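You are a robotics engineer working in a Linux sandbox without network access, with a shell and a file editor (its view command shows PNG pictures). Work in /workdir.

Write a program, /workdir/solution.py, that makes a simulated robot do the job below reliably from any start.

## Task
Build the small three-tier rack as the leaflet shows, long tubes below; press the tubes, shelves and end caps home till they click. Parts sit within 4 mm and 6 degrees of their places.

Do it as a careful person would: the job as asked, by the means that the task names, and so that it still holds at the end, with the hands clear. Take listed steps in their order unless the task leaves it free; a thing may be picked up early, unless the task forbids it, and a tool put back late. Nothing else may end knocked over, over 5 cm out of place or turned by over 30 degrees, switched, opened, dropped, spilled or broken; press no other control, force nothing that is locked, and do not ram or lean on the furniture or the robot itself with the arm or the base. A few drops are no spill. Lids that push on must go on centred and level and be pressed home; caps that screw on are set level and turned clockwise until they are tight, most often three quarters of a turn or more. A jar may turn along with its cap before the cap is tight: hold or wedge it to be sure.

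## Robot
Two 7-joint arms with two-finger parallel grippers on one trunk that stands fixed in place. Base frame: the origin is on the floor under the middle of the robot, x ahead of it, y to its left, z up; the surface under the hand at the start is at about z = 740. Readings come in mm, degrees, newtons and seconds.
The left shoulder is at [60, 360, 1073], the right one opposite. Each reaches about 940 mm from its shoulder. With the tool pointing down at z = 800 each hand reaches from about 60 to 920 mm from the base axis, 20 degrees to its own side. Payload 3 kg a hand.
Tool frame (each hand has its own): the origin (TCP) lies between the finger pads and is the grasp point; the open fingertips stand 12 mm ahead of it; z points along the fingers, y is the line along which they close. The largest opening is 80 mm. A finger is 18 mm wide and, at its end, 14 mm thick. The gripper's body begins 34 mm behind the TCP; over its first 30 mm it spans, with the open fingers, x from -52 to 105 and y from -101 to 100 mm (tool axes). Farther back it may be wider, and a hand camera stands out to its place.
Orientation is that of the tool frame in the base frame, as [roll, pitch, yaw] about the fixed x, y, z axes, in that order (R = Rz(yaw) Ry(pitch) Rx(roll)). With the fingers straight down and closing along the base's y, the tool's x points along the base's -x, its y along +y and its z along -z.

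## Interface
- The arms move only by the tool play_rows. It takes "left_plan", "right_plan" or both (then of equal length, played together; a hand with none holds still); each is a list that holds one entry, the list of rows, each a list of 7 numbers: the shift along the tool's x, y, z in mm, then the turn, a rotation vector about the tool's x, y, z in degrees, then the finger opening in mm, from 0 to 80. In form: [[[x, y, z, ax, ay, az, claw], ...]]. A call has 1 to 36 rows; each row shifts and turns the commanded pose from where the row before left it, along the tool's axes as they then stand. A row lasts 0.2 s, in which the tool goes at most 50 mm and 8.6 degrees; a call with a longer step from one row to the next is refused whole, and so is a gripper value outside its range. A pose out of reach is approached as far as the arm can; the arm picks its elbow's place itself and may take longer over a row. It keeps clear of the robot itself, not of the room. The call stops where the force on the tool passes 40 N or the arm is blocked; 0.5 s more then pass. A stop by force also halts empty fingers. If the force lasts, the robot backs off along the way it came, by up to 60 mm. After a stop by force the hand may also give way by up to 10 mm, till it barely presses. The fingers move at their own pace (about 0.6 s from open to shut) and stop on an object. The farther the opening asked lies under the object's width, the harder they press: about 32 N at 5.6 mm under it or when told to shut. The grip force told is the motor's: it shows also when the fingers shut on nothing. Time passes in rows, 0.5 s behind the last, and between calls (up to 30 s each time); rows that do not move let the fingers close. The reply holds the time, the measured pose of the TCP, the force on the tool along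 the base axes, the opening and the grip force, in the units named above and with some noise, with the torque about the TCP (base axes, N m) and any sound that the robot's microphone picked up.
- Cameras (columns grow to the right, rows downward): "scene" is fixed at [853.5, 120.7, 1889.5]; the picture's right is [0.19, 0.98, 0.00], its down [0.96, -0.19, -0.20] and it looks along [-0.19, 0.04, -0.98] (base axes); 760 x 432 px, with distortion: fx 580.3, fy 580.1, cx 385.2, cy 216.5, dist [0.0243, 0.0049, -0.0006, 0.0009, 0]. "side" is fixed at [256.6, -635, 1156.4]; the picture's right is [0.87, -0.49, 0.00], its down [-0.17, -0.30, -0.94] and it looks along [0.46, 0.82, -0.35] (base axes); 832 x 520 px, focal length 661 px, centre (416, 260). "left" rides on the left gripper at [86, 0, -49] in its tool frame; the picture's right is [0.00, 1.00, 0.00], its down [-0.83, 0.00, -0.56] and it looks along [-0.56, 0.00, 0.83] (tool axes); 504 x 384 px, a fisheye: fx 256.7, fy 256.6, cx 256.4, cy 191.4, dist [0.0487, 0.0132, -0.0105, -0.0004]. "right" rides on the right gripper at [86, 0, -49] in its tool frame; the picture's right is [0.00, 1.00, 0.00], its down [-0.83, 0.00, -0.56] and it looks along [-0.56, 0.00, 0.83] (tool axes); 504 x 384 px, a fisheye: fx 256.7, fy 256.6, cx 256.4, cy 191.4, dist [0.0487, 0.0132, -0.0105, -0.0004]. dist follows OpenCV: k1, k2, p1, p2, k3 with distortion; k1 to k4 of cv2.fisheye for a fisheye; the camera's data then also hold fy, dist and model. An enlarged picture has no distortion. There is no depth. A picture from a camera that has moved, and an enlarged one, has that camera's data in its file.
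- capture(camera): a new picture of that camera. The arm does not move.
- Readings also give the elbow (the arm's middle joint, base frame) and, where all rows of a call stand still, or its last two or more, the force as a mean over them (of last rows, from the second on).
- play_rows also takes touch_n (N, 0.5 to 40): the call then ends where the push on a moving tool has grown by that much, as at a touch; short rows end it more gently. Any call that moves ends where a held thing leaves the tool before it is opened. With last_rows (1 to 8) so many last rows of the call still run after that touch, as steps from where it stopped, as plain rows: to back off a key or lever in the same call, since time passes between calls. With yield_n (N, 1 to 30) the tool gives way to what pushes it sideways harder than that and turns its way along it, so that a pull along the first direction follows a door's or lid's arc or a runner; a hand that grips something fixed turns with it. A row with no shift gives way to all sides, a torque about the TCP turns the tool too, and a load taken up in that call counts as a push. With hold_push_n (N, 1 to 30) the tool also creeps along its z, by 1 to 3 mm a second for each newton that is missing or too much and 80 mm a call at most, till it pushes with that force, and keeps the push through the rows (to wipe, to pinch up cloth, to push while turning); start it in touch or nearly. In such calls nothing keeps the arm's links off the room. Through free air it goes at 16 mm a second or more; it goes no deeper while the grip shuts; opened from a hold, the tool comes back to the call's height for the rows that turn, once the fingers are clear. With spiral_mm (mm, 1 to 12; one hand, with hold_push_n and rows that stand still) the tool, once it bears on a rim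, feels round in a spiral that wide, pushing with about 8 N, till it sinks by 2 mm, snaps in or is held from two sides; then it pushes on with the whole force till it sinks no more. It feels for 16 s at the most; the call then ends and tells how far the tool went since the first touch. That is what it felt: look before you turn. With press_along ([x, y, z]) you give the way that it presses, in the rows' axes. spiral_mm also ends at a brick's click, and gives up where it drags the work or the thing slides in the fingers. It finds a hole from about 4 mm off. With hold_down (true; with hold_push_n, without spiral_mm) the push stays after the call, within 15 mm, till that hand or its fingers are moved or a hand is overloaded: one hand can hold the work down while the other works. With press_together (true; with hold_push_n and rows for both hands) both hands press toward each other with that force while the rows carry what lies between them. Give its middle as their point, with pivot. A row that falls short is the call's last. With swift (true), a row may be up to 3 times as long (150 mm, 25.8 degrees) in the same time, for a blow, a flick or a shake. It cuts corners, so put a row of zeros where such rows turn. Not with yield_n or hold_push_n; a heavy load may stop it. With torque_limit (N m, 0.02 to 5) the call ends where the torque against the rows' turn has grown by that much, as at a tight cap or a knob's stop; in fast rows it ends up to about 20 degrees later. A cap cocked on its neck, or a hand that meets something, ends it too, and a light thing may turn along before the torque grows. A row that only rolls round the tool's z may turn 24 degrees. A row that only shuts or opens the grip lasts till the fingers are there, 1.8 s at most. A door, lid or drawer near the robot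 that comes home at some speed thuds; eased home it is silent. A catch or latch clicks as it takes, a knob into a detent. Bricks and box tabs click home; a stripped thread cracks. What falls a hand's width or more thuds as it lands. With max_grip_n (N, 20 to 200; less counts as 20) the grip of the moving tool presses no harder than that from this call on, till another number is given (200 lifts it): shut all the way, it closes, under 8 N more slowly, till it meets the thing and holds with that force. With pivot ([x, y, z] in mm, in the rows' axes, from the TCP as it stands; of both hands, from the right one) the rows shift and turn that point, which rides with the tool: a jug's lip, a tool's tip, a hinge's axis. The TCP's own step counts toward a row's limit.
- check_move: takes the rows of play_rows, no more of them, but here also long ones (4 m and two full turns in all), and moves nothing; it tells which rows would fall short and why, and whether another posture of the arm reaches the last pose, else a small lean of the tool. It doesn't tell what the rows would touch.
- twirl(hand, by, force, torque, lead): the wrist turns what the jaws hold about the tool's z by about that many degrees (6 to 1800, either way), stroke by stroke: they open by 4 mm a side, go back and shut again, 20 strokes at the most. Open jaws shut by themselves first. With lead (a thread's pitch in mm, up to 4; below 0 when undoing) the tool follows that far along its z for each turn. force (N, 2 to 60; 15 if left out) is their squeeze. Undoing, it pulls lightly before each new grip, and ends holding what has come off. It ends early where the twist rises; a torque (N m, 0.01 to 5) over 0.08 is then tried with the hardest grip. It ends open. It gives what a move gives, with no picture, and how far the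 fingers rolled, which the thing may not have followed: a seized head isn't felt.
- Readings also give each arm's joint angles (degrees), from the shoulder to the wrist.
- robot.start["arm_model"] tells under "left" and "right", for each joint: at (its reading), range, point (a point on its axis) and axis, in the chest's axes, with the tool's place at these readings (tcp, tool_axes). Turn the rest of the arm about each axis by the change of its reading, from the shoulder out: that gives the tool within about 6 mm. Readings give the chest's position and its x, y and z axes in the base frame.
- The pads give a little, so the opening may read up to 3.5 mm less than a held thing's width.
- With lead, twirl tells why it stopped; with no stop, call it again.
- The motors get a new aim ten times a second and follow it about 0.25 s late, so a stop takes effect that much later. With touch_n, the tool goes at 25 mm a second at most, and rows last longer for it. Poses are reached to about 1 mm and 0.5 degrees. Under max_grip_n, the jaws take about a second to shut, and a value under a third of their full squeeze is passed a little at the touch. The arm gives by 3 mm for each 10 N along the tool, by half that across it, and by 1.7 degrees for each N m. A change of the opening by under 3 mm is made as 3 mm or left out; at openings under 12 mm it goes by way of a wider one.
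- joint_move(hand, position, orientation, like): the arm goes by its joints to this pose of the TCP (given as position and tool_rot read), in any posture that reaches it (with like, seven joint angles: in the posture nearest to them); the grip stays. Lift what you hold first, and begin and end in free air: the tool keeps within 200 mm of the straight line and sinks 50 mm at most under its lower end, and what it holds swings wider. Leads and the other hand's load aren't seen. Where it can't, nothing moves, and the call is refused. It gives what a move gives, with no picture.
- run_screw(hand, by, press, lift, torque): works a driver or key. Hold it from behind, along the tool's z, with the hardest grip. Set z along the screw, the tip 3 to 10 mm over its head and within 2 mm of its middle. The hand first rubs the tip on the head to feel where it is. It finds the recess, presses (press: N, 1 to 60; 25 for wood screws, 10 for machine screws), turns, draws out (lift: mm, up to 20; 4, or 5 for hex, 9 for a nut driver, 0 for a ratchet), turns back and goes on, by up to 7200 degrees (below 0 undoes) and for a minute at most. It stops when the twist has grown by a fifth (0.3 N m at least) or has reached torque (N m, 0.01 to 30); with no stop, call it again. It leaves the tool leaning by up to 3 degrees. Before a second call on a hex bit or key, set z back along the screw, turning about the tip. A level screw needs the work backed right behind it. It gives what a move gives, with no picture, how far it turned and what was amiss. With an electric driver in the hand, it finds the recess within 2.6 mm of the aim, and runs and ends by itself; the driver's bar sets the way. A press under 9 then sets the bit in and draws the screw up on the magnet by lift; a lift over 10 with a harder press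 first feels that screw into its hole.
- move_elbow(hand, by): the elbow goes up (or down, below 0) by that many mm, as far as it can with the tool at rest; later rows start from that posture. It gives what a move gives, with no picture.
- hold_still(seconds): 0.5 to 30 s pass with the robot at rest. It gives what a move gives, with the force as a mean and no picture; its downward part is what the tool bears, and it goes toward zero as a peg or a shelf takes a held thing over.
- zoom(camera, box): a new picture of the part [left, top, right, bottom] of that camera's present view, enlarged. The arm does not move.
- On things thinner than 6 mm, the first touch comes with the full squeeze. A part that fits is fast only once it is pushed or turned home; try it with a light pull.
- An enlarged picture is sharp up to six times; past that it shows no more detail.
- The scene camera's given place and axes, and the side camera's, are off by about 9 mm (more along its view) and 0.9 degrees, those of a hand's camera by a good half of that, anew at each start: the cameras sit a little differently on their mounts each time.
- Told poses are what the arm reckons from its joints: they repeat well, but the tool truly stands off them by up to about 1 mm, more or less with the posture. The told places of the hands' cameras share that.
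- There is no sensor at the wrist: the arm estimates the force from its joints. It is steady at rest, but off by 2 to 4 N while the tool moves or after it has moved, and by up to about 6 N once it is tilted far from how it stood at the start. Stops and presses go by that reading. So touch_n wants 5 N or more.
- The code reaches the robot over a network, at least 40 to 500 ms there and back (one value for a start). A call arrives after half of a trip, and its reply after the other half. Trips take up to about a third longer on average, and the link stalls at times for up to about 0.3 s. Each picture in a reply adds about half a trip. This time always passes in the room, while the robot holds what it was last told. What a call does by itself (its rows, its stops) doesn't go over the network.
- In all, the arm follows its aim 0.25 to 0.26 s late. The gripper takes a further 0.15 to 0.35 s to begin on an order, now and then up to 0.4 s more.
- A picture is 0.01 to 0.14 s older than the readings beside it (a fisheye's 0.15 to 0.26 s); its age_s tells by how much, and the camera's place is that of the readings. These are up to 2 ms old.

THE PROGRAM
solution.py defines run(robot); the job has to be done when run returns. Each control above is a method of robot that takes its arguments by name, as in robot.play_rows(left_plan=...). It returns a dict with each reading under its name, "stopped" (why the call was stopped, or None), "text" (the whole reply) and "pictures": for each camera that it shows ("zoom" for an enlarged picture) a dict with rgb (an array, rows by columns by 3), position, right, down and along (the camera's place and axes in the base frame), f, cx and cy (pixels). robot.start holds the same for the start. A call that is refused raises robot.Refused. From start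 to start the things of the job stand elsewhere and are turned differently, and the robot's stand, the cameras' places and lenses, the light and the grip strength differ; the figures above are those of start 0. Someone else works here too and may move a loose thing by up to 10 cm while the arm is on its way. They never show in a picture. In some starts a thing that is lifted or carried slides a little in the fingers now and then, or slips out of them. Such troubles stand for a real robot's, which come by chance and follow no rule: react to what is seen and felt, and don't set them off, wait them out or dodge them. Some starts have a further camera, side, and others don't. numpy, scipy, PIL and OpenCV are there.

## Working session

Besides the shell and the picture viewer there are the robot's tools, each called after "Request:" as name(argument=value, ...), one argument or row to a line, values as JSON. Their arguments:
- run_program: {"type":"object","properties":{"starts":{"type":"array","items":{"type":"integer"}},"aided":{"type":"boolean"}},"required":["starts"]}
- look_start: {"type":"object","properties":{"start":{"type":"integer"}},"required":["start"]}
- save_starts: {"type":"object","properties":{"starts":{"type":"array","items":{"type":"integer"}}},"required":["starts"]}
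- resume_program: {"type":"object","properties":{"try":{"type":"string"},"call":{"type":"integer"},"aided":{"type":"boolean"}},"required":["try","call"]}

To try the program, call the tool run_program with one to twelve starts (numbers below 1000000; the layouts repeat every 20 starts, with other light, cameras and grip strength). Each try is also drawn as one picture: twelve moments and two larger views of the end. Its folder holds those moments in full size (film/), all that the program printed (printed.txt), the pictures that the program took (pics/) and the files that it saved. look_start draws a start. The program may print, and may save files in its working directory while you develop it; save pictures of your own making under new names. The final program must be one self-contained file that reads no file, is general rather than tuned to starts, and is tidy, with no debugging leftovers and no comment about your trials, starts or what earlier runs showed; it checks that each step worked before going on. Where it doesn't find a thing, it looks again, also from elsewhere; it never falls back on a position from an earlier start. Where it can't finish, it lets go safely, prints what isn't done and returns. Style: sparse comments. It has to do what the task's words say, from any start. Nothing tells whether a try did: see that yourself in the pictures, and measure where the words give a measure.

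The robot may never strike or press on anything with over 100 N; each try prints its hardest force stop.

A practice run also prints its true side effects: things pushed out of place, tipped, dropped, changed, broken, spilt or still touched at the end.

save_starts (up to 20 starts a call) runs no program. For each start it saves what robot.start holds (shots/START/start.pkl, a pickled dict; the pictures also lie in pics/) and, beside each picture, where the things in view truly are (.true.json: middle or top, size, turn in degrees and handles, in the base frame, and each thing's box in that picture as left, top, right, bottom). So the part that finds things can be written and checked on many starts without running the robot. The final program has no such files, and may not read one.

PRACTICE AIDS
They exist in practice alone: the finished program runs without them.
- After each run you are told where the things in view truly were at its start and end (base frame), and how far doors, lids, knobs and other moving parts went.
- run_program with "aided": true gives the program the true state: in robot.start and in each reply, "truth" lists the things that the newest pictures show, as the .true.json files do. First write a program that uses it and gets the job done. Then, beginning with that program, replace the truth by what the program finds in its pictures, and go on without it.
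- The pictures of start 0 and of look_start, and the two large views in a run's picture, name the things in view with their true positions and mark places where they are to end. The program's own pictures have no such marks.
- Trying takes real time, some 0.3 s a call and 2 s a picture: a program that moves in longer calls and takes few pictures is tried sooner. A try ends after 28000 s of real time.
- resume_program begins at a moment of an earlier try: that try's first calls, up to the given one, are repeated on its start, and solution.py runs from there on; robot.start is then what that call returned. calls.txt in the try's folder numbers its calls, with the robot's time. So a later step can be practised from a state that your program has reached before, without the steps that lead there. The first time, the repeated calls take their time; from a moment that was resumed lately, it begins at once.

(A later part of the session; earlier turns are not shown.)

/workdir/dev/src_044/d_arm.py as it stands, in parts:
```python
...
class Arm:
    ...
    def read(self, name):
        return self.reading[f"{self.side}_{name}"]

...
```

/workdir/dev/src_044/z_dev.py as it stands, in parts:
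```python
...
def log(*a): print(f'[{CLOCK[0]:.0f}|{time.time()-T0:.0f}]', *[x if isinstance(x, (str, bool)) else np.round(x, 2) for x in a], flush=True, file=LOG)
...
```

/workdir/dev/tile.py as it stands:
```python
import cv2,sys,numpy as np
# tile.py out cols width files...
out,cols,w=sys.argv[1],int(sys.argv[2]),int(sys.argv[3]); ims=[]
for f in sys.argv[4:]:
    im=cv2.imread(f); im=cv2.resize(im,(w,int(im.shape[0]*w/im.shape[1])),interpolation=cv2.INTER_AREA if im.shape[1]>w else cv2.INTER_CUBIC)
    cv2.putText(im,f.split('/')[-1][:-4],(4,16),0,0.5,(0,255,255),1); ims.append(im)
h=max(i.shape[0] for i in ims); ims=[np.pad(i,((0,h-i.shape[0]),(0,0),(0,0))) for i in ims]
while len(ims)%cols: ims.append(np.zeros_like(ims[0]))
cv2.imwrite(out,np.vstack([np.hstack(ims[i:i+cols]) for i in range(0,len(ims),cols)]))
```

Request:
run_program(
  starts=[154,155,156,157,158,159],
  aided=true,
)

```text
start 154: the program ran to its end; ended at 1491 s after 827 calls; force stops 0; side effects: none; picture: runs/045_start154/film.png
truly, at the start (base frame, mm): black rack shelf middle [690.0, 272.0, 759.0], turned 87.0 degrees; stiff side panel middle [428.0, 31.0, 766.0], turned -31.0 degrees; stiff side panel middle [583.0, -6.0, 766.0], turned -153.0 degrees; stiff side panel middle [479.0, -139.0, 766.0], turned 86.0 degrees; stiff side panel middle [499.0, -219.0, 766.0], turned -118.0 degrees; long rack tube middle [750.0, 45.0, 807.0], turned -93.0 degrees; long rack tube middle [748.0, -3.0, 807.0], turned -93.0 degrees; long rack tube middle [746.0, -51.0, 807.0], turned -93.0 degrees; long rack tube middle [744.0, -99.0, 807.0], turned -93.0 degrees; blue rack shelf middle [652.0, 539.0, 759.0], turned -72.0 degrees; short rack tube middle [702.0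, 47.0, 790.0], turned -93.0 degrees; short rack tube middle [700.0, -1.0, 790.0], turned -93.0 degrees; short rack tube middle [698.0, -49.0, 790.0], turned -93.0 degrees; short rack tube middle [696.0, -97.0, 790.0], turned -93.0 degrees; red rack shelf middle [453.0, 509.0, 759.0], turned -96.0 degrees; end cap middle [362.0, 300.0, 750.0], turned 141.0 degrees
truly, at the end (base frame, mm): black rack shelf middle [509.0, -34.0, 759.0], turned 90.0 degrees; stiff side panel middle [724.0, -250.0, 766.0], turned -90.0 degrees; stiff side panel middle [508.0, 326.0, 766.0], turned -90.0 degrees; stiff side panel middle [508.0, 72.0, 804.0], turned -91.0 degrees; stiff side panel middle [509.0, -139.0, 804.0], turned -90.0 degrees; long rack tube middle [560.0, 72.0, 827.0], turned -160.0 degrees; long rack tube middle [456.0, 71.0, 827.0], turned -52.0 degrees; long rack tube middle [457.0, -139.0, 827.0], turned -111.0 degrees; long rack tube middle [561.0, -138.0, 827.0], turned -111.0 degrees; blue rack shelf middle [509.0, -34.0, 894.0], turned -90.0 degrees; short rack tube middle [457.0, -139.0, 944.0], turned -99.0 degrees; short rack tube middle [495.0, -97.0, 904.0], turned 140.0 degrees; short rack tube middle [561.0, -138.0, 944.0], turned -110.0 degrees; short rack tube middle [560.0, 72.0, 944.0], turned -80.0 degrees; red rack shelf middle [453.0, 509.0, 759.0], turned -96.0 degrees; end cap middle [562.0, 433.0, 750.0], turned -168.0 degrees
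Trouble: the long tube left the fingers
Trouble: the fingers met something over the blue shelf
Trouble: the short tube left the fingers
Not found yet: short tube
Trouble: no short tube that can be placed
Trouble: no short tube that can be placed
Trouble: no short tube that can be placed
Trouble: no short tube that can be placed
Trouble: no short tube that can be placed
Trouble: no short tube that can be placed
Stopped: too many troubles. Not fitted: short tube, side panel, side panel, red shelf, end cap, end cap, end cap, end cap

start 155: the program ran to its end; ended at 1640 s after 745 calls; force stops 1, the hardest at 40 N; side effects: none; picture: runs/045_start155/film.png
truly, at the start (base frame, mm): black rack shelf middle [526.0, 177.0, 759.0], turned 100.0 degrees; stiff side panel middle [329.0, -155.0, 766.0], turned -180.0 degrees; stiff side panel middle [407.0, -20.0, 766.0], turned 126.0 degrees; stiff side panel middle [448.0, -144.0, 766.0], turned 114.0 degrees; stiff side panel middle [511.0, -23.0, 766.0], turned -6.0 degrees; long rack tube middle [709.0, -143.0, 807.0], turned -111.0 degrees; long rack tube middle [692.0, -188.0, 807.0], turned -111.0 degrees; long rack tube middle [675.0, -233.0, 807.0], turned -111.0 degrees; long rack tube middle [658.0, -278.0, 807.0], turned -111.0 degrees; blue rack shelf middle [724.0, 464.0, 759.0], turned 89.0 degrees; short rack tube middle [665.0, -126.0, 790.0], turned -111.0 degrees; short rack tube middle [647.0, -171.0, 790.0], turned -111.0 degrees; short rack tube middle [630.0, -216.0, 790.0], turned -111.0 degrees; short rack tube middle [613.0, -260.0, 790.0], turned -111.0 degrees; red rack shelf middle [428.0, 462.0, 759.0], turned -92.0 degrees; end cap middle [394.0, 270.0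, 750.0], turned -19.0 degrees
truly, at the end (base frame, mm): black rack shelf middle [400.0, 56.0, 759.0], turned 91.0 degrees; stiff side panel middle [329.0, -155.0, 766.0], turned -180.0 degrees; stiff side panel middle [581.0, 506.0, 766.0], turned 180.0 degrees; stiff side panel middle [471.0, -196.0, 766.0], turned 90.0 degrees; stiff side panel middle [454.0, -286.0, 766.0], turned -90.0 degrees; long rack tube middle [372.0, -1.0, 769.0], turned -40.0 degrees; long rack tube middle [451.0, 161.0, 827.0], turned -50.0 degrees; long rack tube middle [347.0, 160.0, 827.0], turned -21.0 degrees; long rack tube middle [452.0, -49.0, 827.0], turned -40.0 degrees; blue rack shelf middle [724.0, 464.0, 759.0], turned 89.0 degrees; short rack tube middle [664.0, -127.0, 790.0], turned -111.0 degrees; short rack tube middle [647.0, -171.0, 790.0], turned -111.0 degrees; short rack tube middle [630.0, -216.0, 790.0], turned -111.0 degrees; short rack tube middle [613.0, -261.0, 790.0], turned -111.0 degrees; red rack shelf middle [428.0, 462.0, 759.0], turned -92.0 degrees; end cap middle [394.0, 270.0, 750.0], turned -19.0 degrees
Trouble: the long tube left the fingers
Trouble: no long tube that can be placed
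Trouble: no long tube that can be placed
Trouble: no long tube that can be placed
Trouble: the fingers met something over the long tube
Trouble: no long tube that can be placed
Trouble: no long tube that can be placed
Stopped: too many troubles. Not fitted: long tube, side panel, side panel, blue shelf, short tube, short tube, short tube, short tube, side panel, side panel, red shelf, end cap, end cap, end cap, end cap

start 156: the program ran to its end; ended at 1164 s after 555 calls; force stops 0; side effects: none; picture: runs/045_start156/film.png
truly, at the start (base frame, mm): black rack shelf middle [666.0, 102.0, 759.0], turned -90.0 degrees; stiff side panel middle [513.0, -69.0, 766.0], turned 122.0 degrees; stiff side panel middle [814.0, -278.0, 766.0], turned 177.0 degrees; stiff side panel middle [510.0, -328.0, 766.0], turned -73.0 degrees; stiff side panel middle [530.0, 70.0, 766.0], turned -120.0 degrees; long rack tube middle [668.0, -133.0, 807.0], turned -89.0 degrees; long rack tube middle [668.0, -181.0, 807.0], turned -89.0 degrees; long rack tube middle [669.0, -229.0, 807.0], turned -89.0 degrees; long rack tube middle [669.0, -277.0, 807.0], turned -89.0 degrees; blue rack shelf middle [634.0, 424.0, 759.0], turned -85.0 degrees; short rack tube middle [620.0, -134.0, 790.0], turned -89.0 degrees; short rack tube middle [620.0, -182.0, 790.0], turned -89.0 degrees; short rack tube middle [621.0, -230.0, 790.0], turned -89.0 degrees; short rack tube middle [621.0, -278.0, 790.0], turned -89.0 degrees; red rack shelf middle [462.0, 429.0, 759.0], turned -98.0 degrees; end cap middle [477.0, 221.0, 750.0], turned 141.0 degrees
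truly, at the end (base frame, mm): black rack shelf middle [490.0, -1.0, 759.0], turned -135.0 degrees; stiff side panel middle [472.0, -250.0, 766.0], turned 105.0 degrees; stiff side panel middle [415.0, -75.0, 804.0], turned 45.0 degrees; stiff side panel middle [472.0, -357.0, 766.0], turned -90.0 degrees; stiff side panel middle [565.0, 73.0, 804.0], turned -135.0 degrees; long rack tube middle [528.0, 110.0, 827.0], turned -14.0 degrees; long rack tube middle [452.0, -112.0, 827.0], turned -106.0 degrees; long rack tube middle [379.0, -38.0, 827.0], turned -26.0 degrees; long rack tube middle [602.0, 36.0, 827.0], turned -115.0 degrees; blue rack shelf middle [490.0, -1.0, 894.0], turned -135.0 degrees; short rack tube middle [601.0, 36.0, 944.0], turned -85.0 degrees; short rack tube middle [528.0, 110.0, 944.0], turned -127.0 degrees; short rack tube middle [452.0, -112.0, 944.0], turned -106.0 degrees; short rack tube middle [379.0, -38.0, 944.0], turned -26.0 degrees; red rack shelf middle [462.0, 429.0, 759.0], turned -98.0 degrees; end cap middle [477.0, 221.0, 750.0], turned 141.0 degrees
Trouble: the long tube left the fingers
Trouble: the side panel left the fingers
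Not found yet: side panel
Not found yet: side panel
Not found yet: side panel
Trouble: the short tube left the fingers
The rack is built.

start 157: the program ran to its end; ended at 2448 s after 1323 calls; force stops 0; side effects: none; picture: runs/045_start157/film.png
truly, at the start (base frame, mm): black rack shelf middle [723.0, 158.0, 759.0], turned 177.0 degrees; stiff side panel middle [653.0, 30.0, 766.0], turned -111.0 degrees; stiff side panel middle [605.0, -303.0, 766.0], turned -95.0 degrees; stiff side panel middle [535.0, -132.0, 766.0], turned -178.0 degrees; stiff side panel middle [477.0, -228.0, 766.0], turned 172.0 degrees; long rack tube middle [714.0, -84.0, 807.0], turned -79.0 degrees; long rack tube middle [724.0, -131.0, 807.0], turned -79.0 degrees; long rack tube middle [733.0, -178.0, 807.0], turned -79.0 degrees; long rack tube middle [743.0, -225.0, 807.0], turned -79.0 degrees; blue rack shelf middle [758.0, 501.0, 759.0], turned 14.0 degrees; short rack tube middle [667.0, -93.0, 790.0], turned -79.0 degrees; short rack tube middle [677.0, -140.0, 790.0], turned -79.0 degrees; short rack tube middle [686.0, -187.0, 790.0], turned -79.0 degrees; short rack tube middle [695.0, -234.0, 790.0], turned -79.0 degrees; red rack shelf middle [517.0, 443.0, 759.0], turned -75.0 degrees; end cap middle [652.0, 341.0, 750.0], turned -13.0 degrees
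truly, at the end (base frame, mm): black rack shelf middle [545.0, 55.0, 759.0], turned -165.0 degrees; stiff side panel middle [779.0, 382.0, 766.0], turned -75.0 degrees; stiff side panel middle [605.0, -303.0, 766.0], turned -95.0 degrees; stiff side panel middle [535.0, -132.0, 766.0], turned -178.0 degrees; stiff side panel middle [477.0, -228.0, 766.0], turned 172.0 degrees; long rack tube middle [633.0, 132.0, 827.0], turned -116.0 degrees; long rack tube middle [659.0, 32.0, 827.0], turned -95.0 degrees; long rack tube middle [681.0, -100.0, 771.0], turned -163.0 degrees; long rack tube middle [430.0, 78.0, 827.0], turned -55.0 degrees; blue rack shelf middle [758.0, 501.0, 759.0], turned 14.0 degrees; short rack tube middle [667.0, -93.0, 790.0], turned -78.0 degrees; short rack tube middle [677.0, -140.0, 790.0], turned -78.0 degrees; short rack tube middle [686.0, -187.0, 790.0], turned -78.0 degrees; short rack tube middle [696.0, -234.0, 790.0], turned -78.0 degrees; red rack shelf middle [517.0, 443.0, 759.0], turned -75.0 degrees; end cap middle [652.0, 341.0, 750.0], turned -13.0 degrees
Trouble: the long tube left the fingers
Not found yet: long tube
Not found yet: long tube
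Not found yet: long tube
Trouble: no long tube that can be placed
Not found yet: long tube
Not found yet: long tube
Not found yet: long tube
Not found yet: long tube
Not found yet: long tube
Not found yet: long tube
Not found yet: long tube
Not found yet: long tube
Not found yet: long tube
Trouble: no long tube that can be placed
Not found yet: long tube
Not found yet: long tube
Not found yet: long tube
Trouble: no long tube that can be placed
Not found yet: long tube
Not found yet: long tube
Not found yet: long tube
Trouble: no long tube that can be placed
Not found yet: long tube
Not found yet: long tube
Not found yet: long tube
Trouble: no long tube that can be placed
Not found yet: long tube
Not found yet: long tube
Not found yet: long tube
Trouble: no long tube that can be placed
Stopped: too many troubles. Not fitted: long tube, side panel, side panel, blue shelf, short tube, short tube, short tube, short tube, side panel, side panel, red shelf, end cap, end cap, end cap, end cap

start 158: the program ran to its end; ended at 3094 s after 1415 calls; force stops 0; side effects: none; picture: runs/045_start158/film.png
truly, at the start (base frame, mm): black rack shelf middle [689.0, 132.0, 759.0], turned -91.0 degrees; stiff side panel middle [593.0, -170.0, 766.0], turned 6.0 degrees; stiff side panel middle [566.0, -76.0, 766.0], turned 95.0 degrees; stiff side panel middle [460.0, -129.0, 766.0], turned -5.0 degrees; stiff side panel middle [532.0, -268.0, 766.0], turned -13.0 degrees; long rack tube middle [782.0, -88.0, 807.0], turned -70.0 degrees; long rack tube middle [798.0, -134.0, 807.0], turned -70.0 degrees; long rack tube middle [814.0, -179.0, 807.0], turned -70.0 degrees; long rack tube middle [831.0, -224.0, 807.0], turned -70.0 degrees; blue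 rack shelf middle [791.0, 414.0, 759.0], turned -111.0 degrees; short rack tube middle [737.0, -105.0, 790.0], turned -70.0 degrees; short rack tube middle [753.0, -150.0, 790.0], turned -70.0 degrees; short rack tube middle [769.0, -195.0, 790.0], turned -70.0 degrees; short rack tube middle [786.0, -240.0, 790.0], turned -70.0 degrees; red rack shelf middle [591.0, 430.0, 759.0], turned -87.0 degrees; end cap middle [492.0, 280.0, 750.0], turned 13.0 degrees
truly, at the end (base frame, mm): black rack shelf middle [545.0, 20.0, 759.0], turned -90.0 degrees; stiff side panel middle [653.0, -214.0, 766.0], turned -90.0 degrees; stiff side panel middle [706.0, 524.0, 766.0], turned 165.0 degrees; stiff side panel middle [653.0, -304.0, 766.0], turned -90.0 degrees; stiff side panel middle [532.0, -268.0, 766.0], turned -13.0 degrees; long rack tube middle [558.0, -180.0, 745.0], turned 139.0 degrees; long rack tube middle [596.0, 126.0, 827.0], turned 1.0 degrees; long rack tube middle [492.0, 125.0, 827.0], turned 0.0 degrees; long rack tube middle [598.0, -84.0, 827.0], turned -48.0 degrees; blue rack shelf middle [791.0, 414.0, 759.0], turned -111.0 degrees; short rack tube middle [737.0, -105.0, 790.0], turned -70.0 degrees; short rack tube middle [753.0, -150.0, 790.0], turned -70.0 degrees; short rack tube middle [769.0, -195.0, 790.0], turned -70.0 degrees; short rack tube middle [786.0, -240.0, 790.0], turned -70.0 degrees; red rack shelf middle [591.0, 430.0, 759.0], turned -87.0 degrees; end cap middle [492.0, 280.0, 750.0], turned 13.0 degrees
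Trouble: the black shelf isn't where it was
Trouble: the long tube left the fingers
Not found yet: long tube
Not found yet: long tube
Not found yet: long tube
Trouble: no long tube that can be placed
Not found yet: long tube
Not found yet: long tube
Not found yet: long tube
Not found yet: long tube
Not found yet: long tube
Not found yet: long tube
Not found yet: long tube
Not found yet: long tube
Not found yet: long tube
Trouble: no long tube that can be placed
Not found yet: long tube
Not found yet: long tube
Not found yet: long tube
Trouble: no long tube that can be placed
Not found yet: long tube
Not found yet: long tube
Not found yet: long tube
Trouble: no long tube that can be placed
Not found yet: long tube
Not found yet: long tube
Not found yet: long tube
Trouble: no long tube that can be placed
Not found yet: long tube
Not found yet: long tube
Not found yet: long tube
Trouble: no long tube that can be placed
Stopped: too many troubles. Not fitted: long tube, side panel, side panel, blue shelf, short tube, short tube, short tube, short tube, side panel, side panel, red shelf, end cap, end cap, end cap, end cap

start 159: the program ran to its end; ended at 1343 s after 718 calls; force stops 0; side effects: none; picture: runs/045_start159/film.png
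truly, at the start (base frame, mm): black rack shelf middle [716.0, 186.0, 759.0], turned -6.0 degrees; stiff side panel middle [584.0, -64.0, 766.0], turned 61.0 degrees; stiff side panel middle [709.0, 53.0, 766.0], turned 77.0 degrees; stiff side panel middle [544.0, -148.0, 766.0], turned -111.0 degrees; stiff side panel middle [628.0, -274.0, 766.0], turned 83.0 degrees; long rack tube middle [830.0, -92.0, 807.0], turned -101.0 degrees; long rack tube middle [821.0, -139.0, 807.0], turned -101.0 degrees; long rack tube middle [812.0, -186.0, 807.0], turned -101.0 degrees; long rack tube middle [803.0, -233.0, 807.0], turned -101.0 degrees; blue rack shelf middle [786.0, 463.0, 759.0], turned 103.0 degrees; short rack tube middle [783.0, -83.0, 790.0], turned -101.0 degrees; short rack tube middle [774.0, -130.0, 790.0], turned -101.0 degrees; short rack tube middle [765.0, -177.0, 790.0], turned -101.0 degrees; short rack tube middle [756.0, -224.0, 790.0], turned -101.0 degrees; red rack shelf middle [613.0, 437.0, 759.0], turned -85.0 degrees; end cap middle [525.0, 230.0, 750.0], turned 10.0 degrees
truly, at the end (base frame, mm): black rack shelf middle [544.0, -16.0, 759.0], turned 90.0 degrees; stiff side panel middle [490.0, 362.0, 766.0], turned -180.0 degrees; stiff side panel middle [544.0, 90.0, 804.0], turned -90.0 degrees; stiff side panel middle [544.0, -121.0, 804.0], turned -90.0 degrees; stiff side panel middle [706.0, -322.0, 766.0], turned -91.0 degrees; long rack tube middle [492.0, -121.0, 827.0], turned -142.0 degrees; long rack tube middle [596.0, -121.0, 827.0], turned -109.0 degrees; long rack tube middle [492.0, 89.0, 827.0], turned -79.0 degrees; long rack tube middle [596.0, 89.0, 827.0], turned -101.0 degrees; blue rack shelf middle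 [544.0, -16.0, 894.0], turned 90.0 degrees; short rack tube middle [783.0, -84.0, 790.0], turned -101.0 degrees; short rack tube middle [596.0, 89.0, 944.0], turned -100.0 degrees; short rack tube middle [553.0, 20.0, 944.0], turned -101.0 degrees; short rack tube middle [756.0, -225.0, 790.0], turned -101.0 degrees; red rack shelf middle [613.0, 437.0, 759.0], turned -85.0 degrees; end cap middle [525.0, 230.0, 750.0], turned 10.0 degrees
Trouble: the end cap isn't where it was
Trouble: the long tube left the fingers
Trouble: the side panel left the fingers
Trouble: the short tube left the fingers
Trouble: the fingers missed the short tube
Trouble: the fingers missed the short tube
Trouble: the fingers missed the short tube
Trouble: the fingers missed the short tube
Stopped: too many troubles. Not fitted: short tube, short tube, short tube, side panel, side panel, red shelf, end cap, end cap, end cap, end cap
```

```bash
cd /workdir; for s in 159 158 157; do echo == $s; grep -E 'DROP|TROUBLE|PICK (short|long|rack)|INSPECT|gripped|small (long|short)' runs/045_start$s/log.txt | sed -n '/DROP/,$p' | cut -c1-150 | sed 's/\[[0-9]*|[0-9]*\] //' > /tmp/l$s.txt; done; sed -n '/DROP short/,$p' /tmp/l159.txt | head -24; echo; head -24 /tmp/l158.txt; echo; head -24 /tmp/l157.txt
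```

```text
== 159
== 158
== 157
DROP short tube deck [552.37  20.71 899.  ]
TROUBLE the short tube left the fingers
small short tube 90 0 [ 856. -133.] 80.0 0.49 0.0
small short tube 90 0 [ 859. -115.] 80.0 0.49 0.51
small short tube 90 0 [ 850. -163.] 80.0 0.49 0.0
INSPECT short tube 0.05 [ 843.09 -146.77] 90 80.01 T[-60.1  62.8  45. ] tilt 0/90.0 dyaw -1
INSPECT short tube 0.13 [ 769.07 -128.78] 0 79.09 T[13.9 44.8 -0. ] tilt 0/0.0 dyaw -0
INSPECT short tube 0.13 [ 759.37 -174.95] 0 79.09 T[ -3.4 -50.1  -0. ] tilt 0/0.0 dyaw -0
INSPECT short tube 0.56 [541.87  91.36] 94 0.8 T[54.1 -2.4 28.9] tilt 0/94.0 dyaw 79
PICK short tube left [541.87  91.36] 2.6 0.8 4.0  
gripped 0.0 0.09
TROUBLE the fingers missed the short tube
small short tube 90 0 [ 859. -115.] 80.0 0.49 0.0
small short tube 90 0 [ 856. -133.] 80.0 0.49 0.0
small short tube 90 0 [ 853. -151.] 76.0 0.49 0.68
INSPECT short tube 0.03 [ 848.76 -150.73] 90 77.07 T[-65.8  66.7  45. ] tilt 0/90.0 dyaw 2
INSPECT short tube 0.14 [ 769.34 -128.64] 0 79.04 T[13.7 44.6 -0. ] tilt 0/0.0 dyaw -0
INSPECT short tube 0.11 [ 763.87 -179.02] 0 79.04 T[ -7.9 -46.   -0. ] tilt 0/0.0 dyaw -0
INSPECT short tube 0.53 [541.87  91.36] 94 0.8 T[54.1 -2.4 28.9] tilt 0/94.0 dyaw 79
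PICK short tube left [541.87  91.36] 2.46 0.8 4.0  
gripped 0.0 -0.41
TROUBLE the fingers missed the short tube
small short tube 90 0 [ 856. -133.] 80.0 0.5 0.0
small short tube 90 0 [ 850. -163.] 80.0 0.49 0.96

DROP long tube deck [533.72 -28.42 764.  ]
TROUBLE the long tube left the fingers
small long tube 90 0 [823. 533.] 152.0 0.44 0.13
small long tube 90 0 [550. 548.] 172.0 0.42 0.12
small long tube 90 0 [880. 512.] 168.0 0.42 0.05
INSPECT long tube 0.09 [774.84 -85.8 ] 0 109.82 T[ 23.2 -48.2  -0.5] tilt 0/0.0 dyaw 0
small long tube 0 24.0 [523. -91.] 0.0 0.49 0.35
small long tube 0 24.0 [493. -79.] 0.0 0.47 0.32
small long tube 0 24.0 [496.  -4.] 0.0 0.46 0.29
small long tube 0 0 [478.   5.] 0.0 0.54 0.36
small long tube 0 0 [475. -13.] 0.0 0.53 0.29
small long tube 0 0 [481. -31.] 0.0 0.52 0.29
small long tube 90 0 [859. 518.] 164.0 0.55 0.35
small long tube 90 0 [820. 533.] 152.0 0.5 0.11
small long tube 90 0 [877. 512.] 164.0 0.46 0.11
INSPECT long tube 0.47 [849.32 521.28] 90 156.35 -
INSPECT long tube 0.36 [ 522.34 -105.58] 94 -0.0 T[ -6.3 -21.4 -12.3] tilt 113/94.0 dyaw -67
small long tube 0 24.0 [487. -79.] 0.0 0.58 0.3
small long tube 0 24.0 [526. -91.] 0.0 0.54 0.39
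small long tube 0 24.0 [484.  17.] 0.0 0.5 0.39
small long tube 0 0 [481.  14.] 0.0 0.59 0.46
small long tube 0 0 [481. -70.] 0.0 0.58 0.36
small long tube 0 0 [481.  32.] 0.0 0.56 0.34
INSPECT long tube 0.16 [485.59  32.94] 0 -0.0 -

DROP long tube block [ 705.09 -163.84  766.03]
TROUBLE the long tube left the fingers
small long tube 90 0 [874. 545.] 100.0 0.57 0.19
small long tube 90 0 [871. 563.] 96.0 0.54 0.2
small long tube 90 0 [877. 524.] 104.0 0.49 0.43
INSPECT long tube 0.3 [878.71 548.43] 90 106.81 -
INSPECT long tube 0.09 [ 722.56 -132.58] 0 101.67 T[-41.6  32.6 -36.5] tilt 90/0.0 dyaw -85
INSPECT long tube 0.09 [ 729.85 -175.78] 0 101.67 T[ 13.2 -48.2  -0.5] tilt 0/0.0 dyaw 0
INSPECT long tube 0.08 [708.44 -82.2 ] 0 101.67 T[-27.4 -17.8 -36.5] tilt 90/0.0 dyaw -85
INSPECT long tube 0.48 [ 681.24 -100.5 ] 90 107.4 T[-0.2  0.5 -0. ] tilt 90/90.0 dyaw 90
small long tube 0 26.04 [ 685. -190.] 0.0 0.56 0.58
small long tube 0 26.04 [ 742. -226.] 0.0 0.55 0.65
small long tube 0 26.04 [ 676. -142.] 0.0 0.54 0.43
small long tube 0 0 [ 649. -130.] 0.0 0.49 0.26
small long tube 0 0 [ 646. -112.] 0.0 0.46 0.27
small long tube 0 0 [ 652. -148.] 0.0 0.45 0.25
INSPECT long tube 0.14 [ 685.46 -188.94] 0 0.0 T[ 57.5 -35.1 -21.5] tilt 0/0.0 dyaw -78
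INSPECT long tube 0.14 [ 676.13 -141.65] 0 0.0 T[  4.9  41.7 -57.5] tilt 90/0.0 dyaw 17
small long tube 90 0 [871. 548.] 100.0 0.59 0.66
small long tube 90 0 [868. 566.] 96.0 0.53 0.13
small long tube 90 0 [877. 524.] 104.0 0.49 0.43
small long tube 0 25.97 [ 685. -190.] 0.0 0.58 0.57
small long tube 0 25.97 [ 742. -226.] 0.0 0.58 0.66
small long tube 0 25.97 [667. -94.] 0.0 0.53 0.4
```

```bash
cd /workdir; grep -E 'INSPECT|TROUBLE|PICK' /tmp/l158.txt | awk '$4>0.3 || /TROUBLE|PICK/' | head -24; echo;  grep -E 'INSPECT|TROUBLE|PICK' /tmp/l157.txt | awk '$4>0.3 || /TROUBLE|PICK/' | head -14; f() { grep -B2 -E "$2" runs/045_start$1/log.txt | grep -o 'o[0-9]*_inspect' | head -2 | sed "s#^#runs/045_start$1/#;s#\$#.jpg#"; }; python3 dev/tile.py /tmp/a.jpg 4 400 $(f 159 'INSPECT short tube 0.56') $(f 158 'INSPECT long tube 0.47 .849') $(f 158 'INSPECT long tube 0.36 . 522') $(f 157 'INSPECT long tube 0.48') $(f 154 'INSPECT short tube 0.[5-7].* 9[0-9] ') $(f 155 'INSPECT long tube 0.[5-7].* 9[0-9] ')
```

```text
TROUBLE the long tube left the fingers
INSPECT long tube 0.47 [849.32 521.28] 90 156.35 -
INSPECT long tube 0.36 [ 522.34 -105.58] 94 -0.0 T[ -6.3 -21.4 -12.3] tilt 113/94.0 dyaw -67
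PICK long tube right [ 796.18 -133.33] 1.95 -30.18 0.0  
PICK long tube right [ 812.45 -178.48] 2.63 -20.18 8.0  
PICK long tube right [ 828.72 -223.64] 0.97 9.82 8.0  
TROUBLE no long tube that can be placed
INSPECT long tube 0.48 [852.58 522.78] 90 159.55 -
INSPECT long tube 0.35 [ 519.98 -103.74] 94 -3.2 T[ -5.  -29.3 -14.6] tilt 111/94.0 dyaw -63
INSPECT long tube 0.34 [ 523.96 -104.1 ] 86 176.8 T[ -9.  -28.9 -14.3] tilt 111/86.0 dyaw -63
INSPECT long tube 0.31 [522.85 -91.55] 0 -0.0 T[ 71.2 -13.4   0.5] tilt 0/0.0 dyaw -49
PICK rack left [544.12  -0.03] 0.1 -0.77 0.0  ASIDE
INSPECT long tube 0.45 [ 557.73 -178.41] 90 48.36 T[ 0.3 -1.6  0. ] tilt 90/90.0 dyaw -89
INSPECT long tube 0.48 [851.45 523.2 ] 90 158.95 -
INSPECT long tube 0.4 [521.11 -85.58] 94 -0.8 T[73.9  0.6 45.7] tilt 0/94.0 dyaw -48
INSPECT long tube 0.32 [579.73 -81.81] 0 0.0 T[15.3 -3.2  0.5] tilt 0/0.0 dyaw -49
INSPECT long tube 0.33 [484.95 -66.83] 0 0.0 T[110.  -18.2   0.5] tilt 0/0.0 dyaw -49
PICK rack left [543.69  19.64] 0.09 -0.19 0.0  ASIDE
INSPECT long tube 0.43 [ 556.34 -179.61] 90 48.2 T[ 1.7 -0.4  0. ] tilt 90/90.0 dyaw -89
INSPECT long tube 0.48 [852.36 522.21] 90 159.55 -
INSPECT long tube 0.44 [ 556.51 -179.73] 90 47.95 T[ 1.5 -0.3  0. ] tilt 90/90.0 dyaw -89
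INSPECT long tube 0.38 [523.89 -86.14] 94 -0.2 T[74.1  2.1 45.4] tilt 0/94.0 dyaw -48
INSPECT long tube 0.37 [525.01 -84.78] 94 -2.2 T[73.   0.8 45.7] tilt 0/94.0 dyaw -46
TROUBLE no long tube that can be placed

TROUBLE the long tube left the fingers
INSPECT long tube 0.48 [ 681.24 -100.5 ] 90 107.4 T[-0.2  0.5 -0. ] tilt 90/90.0 dyaw 90
PICK long tube right [ 741.92 -226.15] 0.2 11.23 0.0  
TROUBLE no long tube that can be placed
INSPECT long tube 0.46 [ 682.89 -103.76] 90 108.0 T[-1.9  3.8 -0. ] tilt 90/90.0 dyaw 89
PICK rack left [542.45  54.56] 0.15 -60.29 0.0  ASIDE
INSPECT long tube 0.31 [879.66 548.61] 90 105.75 -
INSPECT long tube 0.46 [ 682.4  -102.23] 90 107.4 T[-1.4  2.2 -0. ] tilt 90/90.0 dyaw 90
PICK rack left [543.44  52.88] 0.24 -75.78 0.0  ASIDE
INSPECT long tube 0.47 [ 682.4  -102.23] 90 107.4 T[-1.4  2.2 -0. ] tilt 90/90.0 dyaw 90
TROUBLE no long tube that can be placed
INSPECT long tube 0.47 [ 682.4  -102.23] 90 107.4 T[-1.4  2.2 -0. ] tilt 90/90.0 dyaw 90
TROUBLE no long tube that can be placed
INSPECT long tube 0.46 [ 681.47 -101.27] 90 107.4 T[-0.5  1.3 -0. ] tilt 90/90.0 dyaw 90
```

View /tmp/a.jpg

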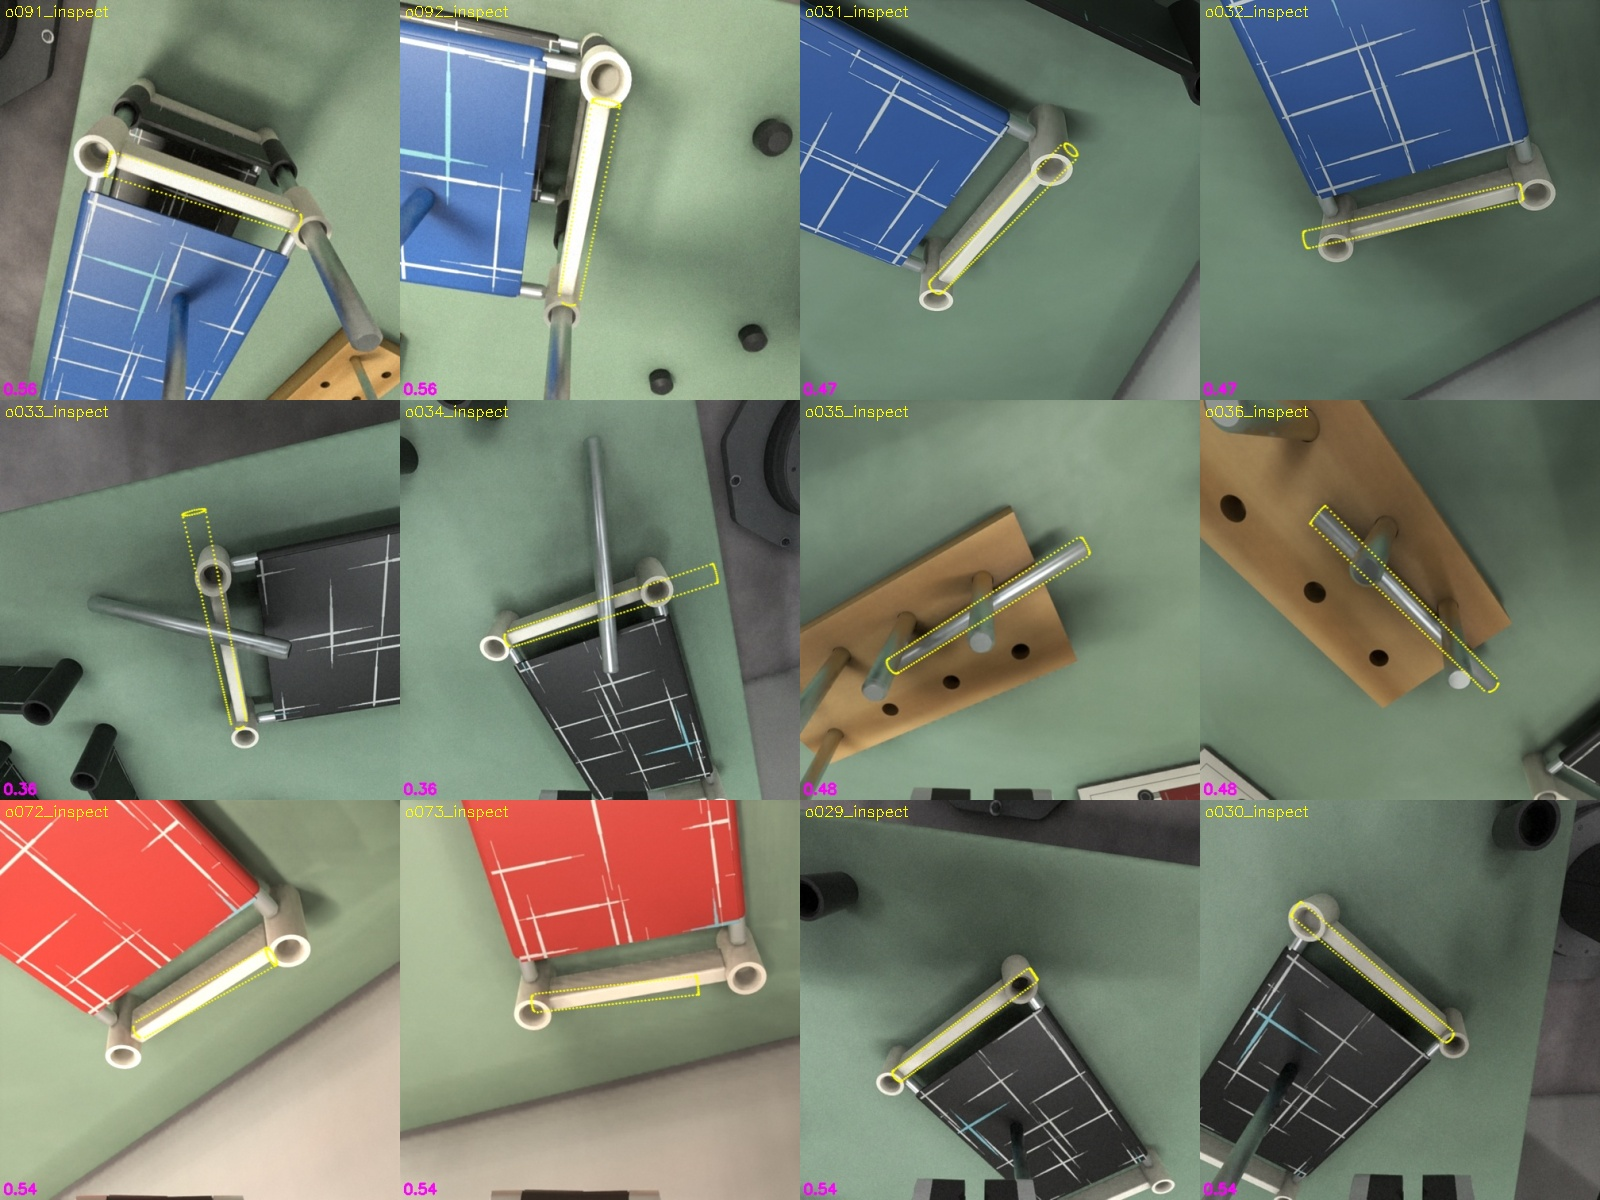

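```bash
cd /workdir; cat > /tmp/t8.py <<'E'
import glob,re,os
n=0
for d in sorted(glob.glob('runs/0*_start*')):
    if int(d[5:8])<18: continue
    if not os.path.exists(d+'/log.txt'):
        P=open(d+'/printed.txt').read() if os.path.exists(d+'/printed.txt') else ''
        n+=1
        for l in P.splitlines():
            if 'left the fingers' in l: print(d[5:],'(final)',l)
        continue
    L=open(d+'/log.txt').read().splitlines(); n+=1
    for i,l in enumerate(L):
        if 'TROUBLE' in l and 'tube left the fingers' in l and not any('DROP' in x for x in L[max(0,i-8):i]):
            prev=[x for x in L[:i] if ' .. ' in x][-1]; nxt=[x for x in L[i:] if 'INSPECT' in x and 'tube' in x and 'T[' in x and float(x.split()[4])>.4][:1]
            print(d[5:],prev.split('..')[1][:32],'|',nxt and nxt[0].split('INSPECT')[1][:95])
print(n)
E
python3 /tmp/t8.py
```

```text
035_start109  right [ 579.9  -69.5 1014.1] [- | []
039_start130 (final) Trouble: the end cap left the fingers
040_start134 (final) Trouble: the side panel left the fingers
040_start135 (final) Trouble: the side panel left the fingers
042_start146  right [658.2 -14.6 984.2] [ -14 | []
043_start148  right [ 625.3 -123.5  916.9] [- |  long tube 0.8 [ 669.3  -199.19] 90 99.48 T[-0.3 -0.8  0. ] tilt 90/90.0 dyaw 90
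044_start159  right [546.1  33.4 901.7] [-1.0 |  long tube 0.53 [589.55 -47.89] 90 89.99 T[  5.4 -57.1  58. ] tilt 0/90.0 dyaw -10
158
```

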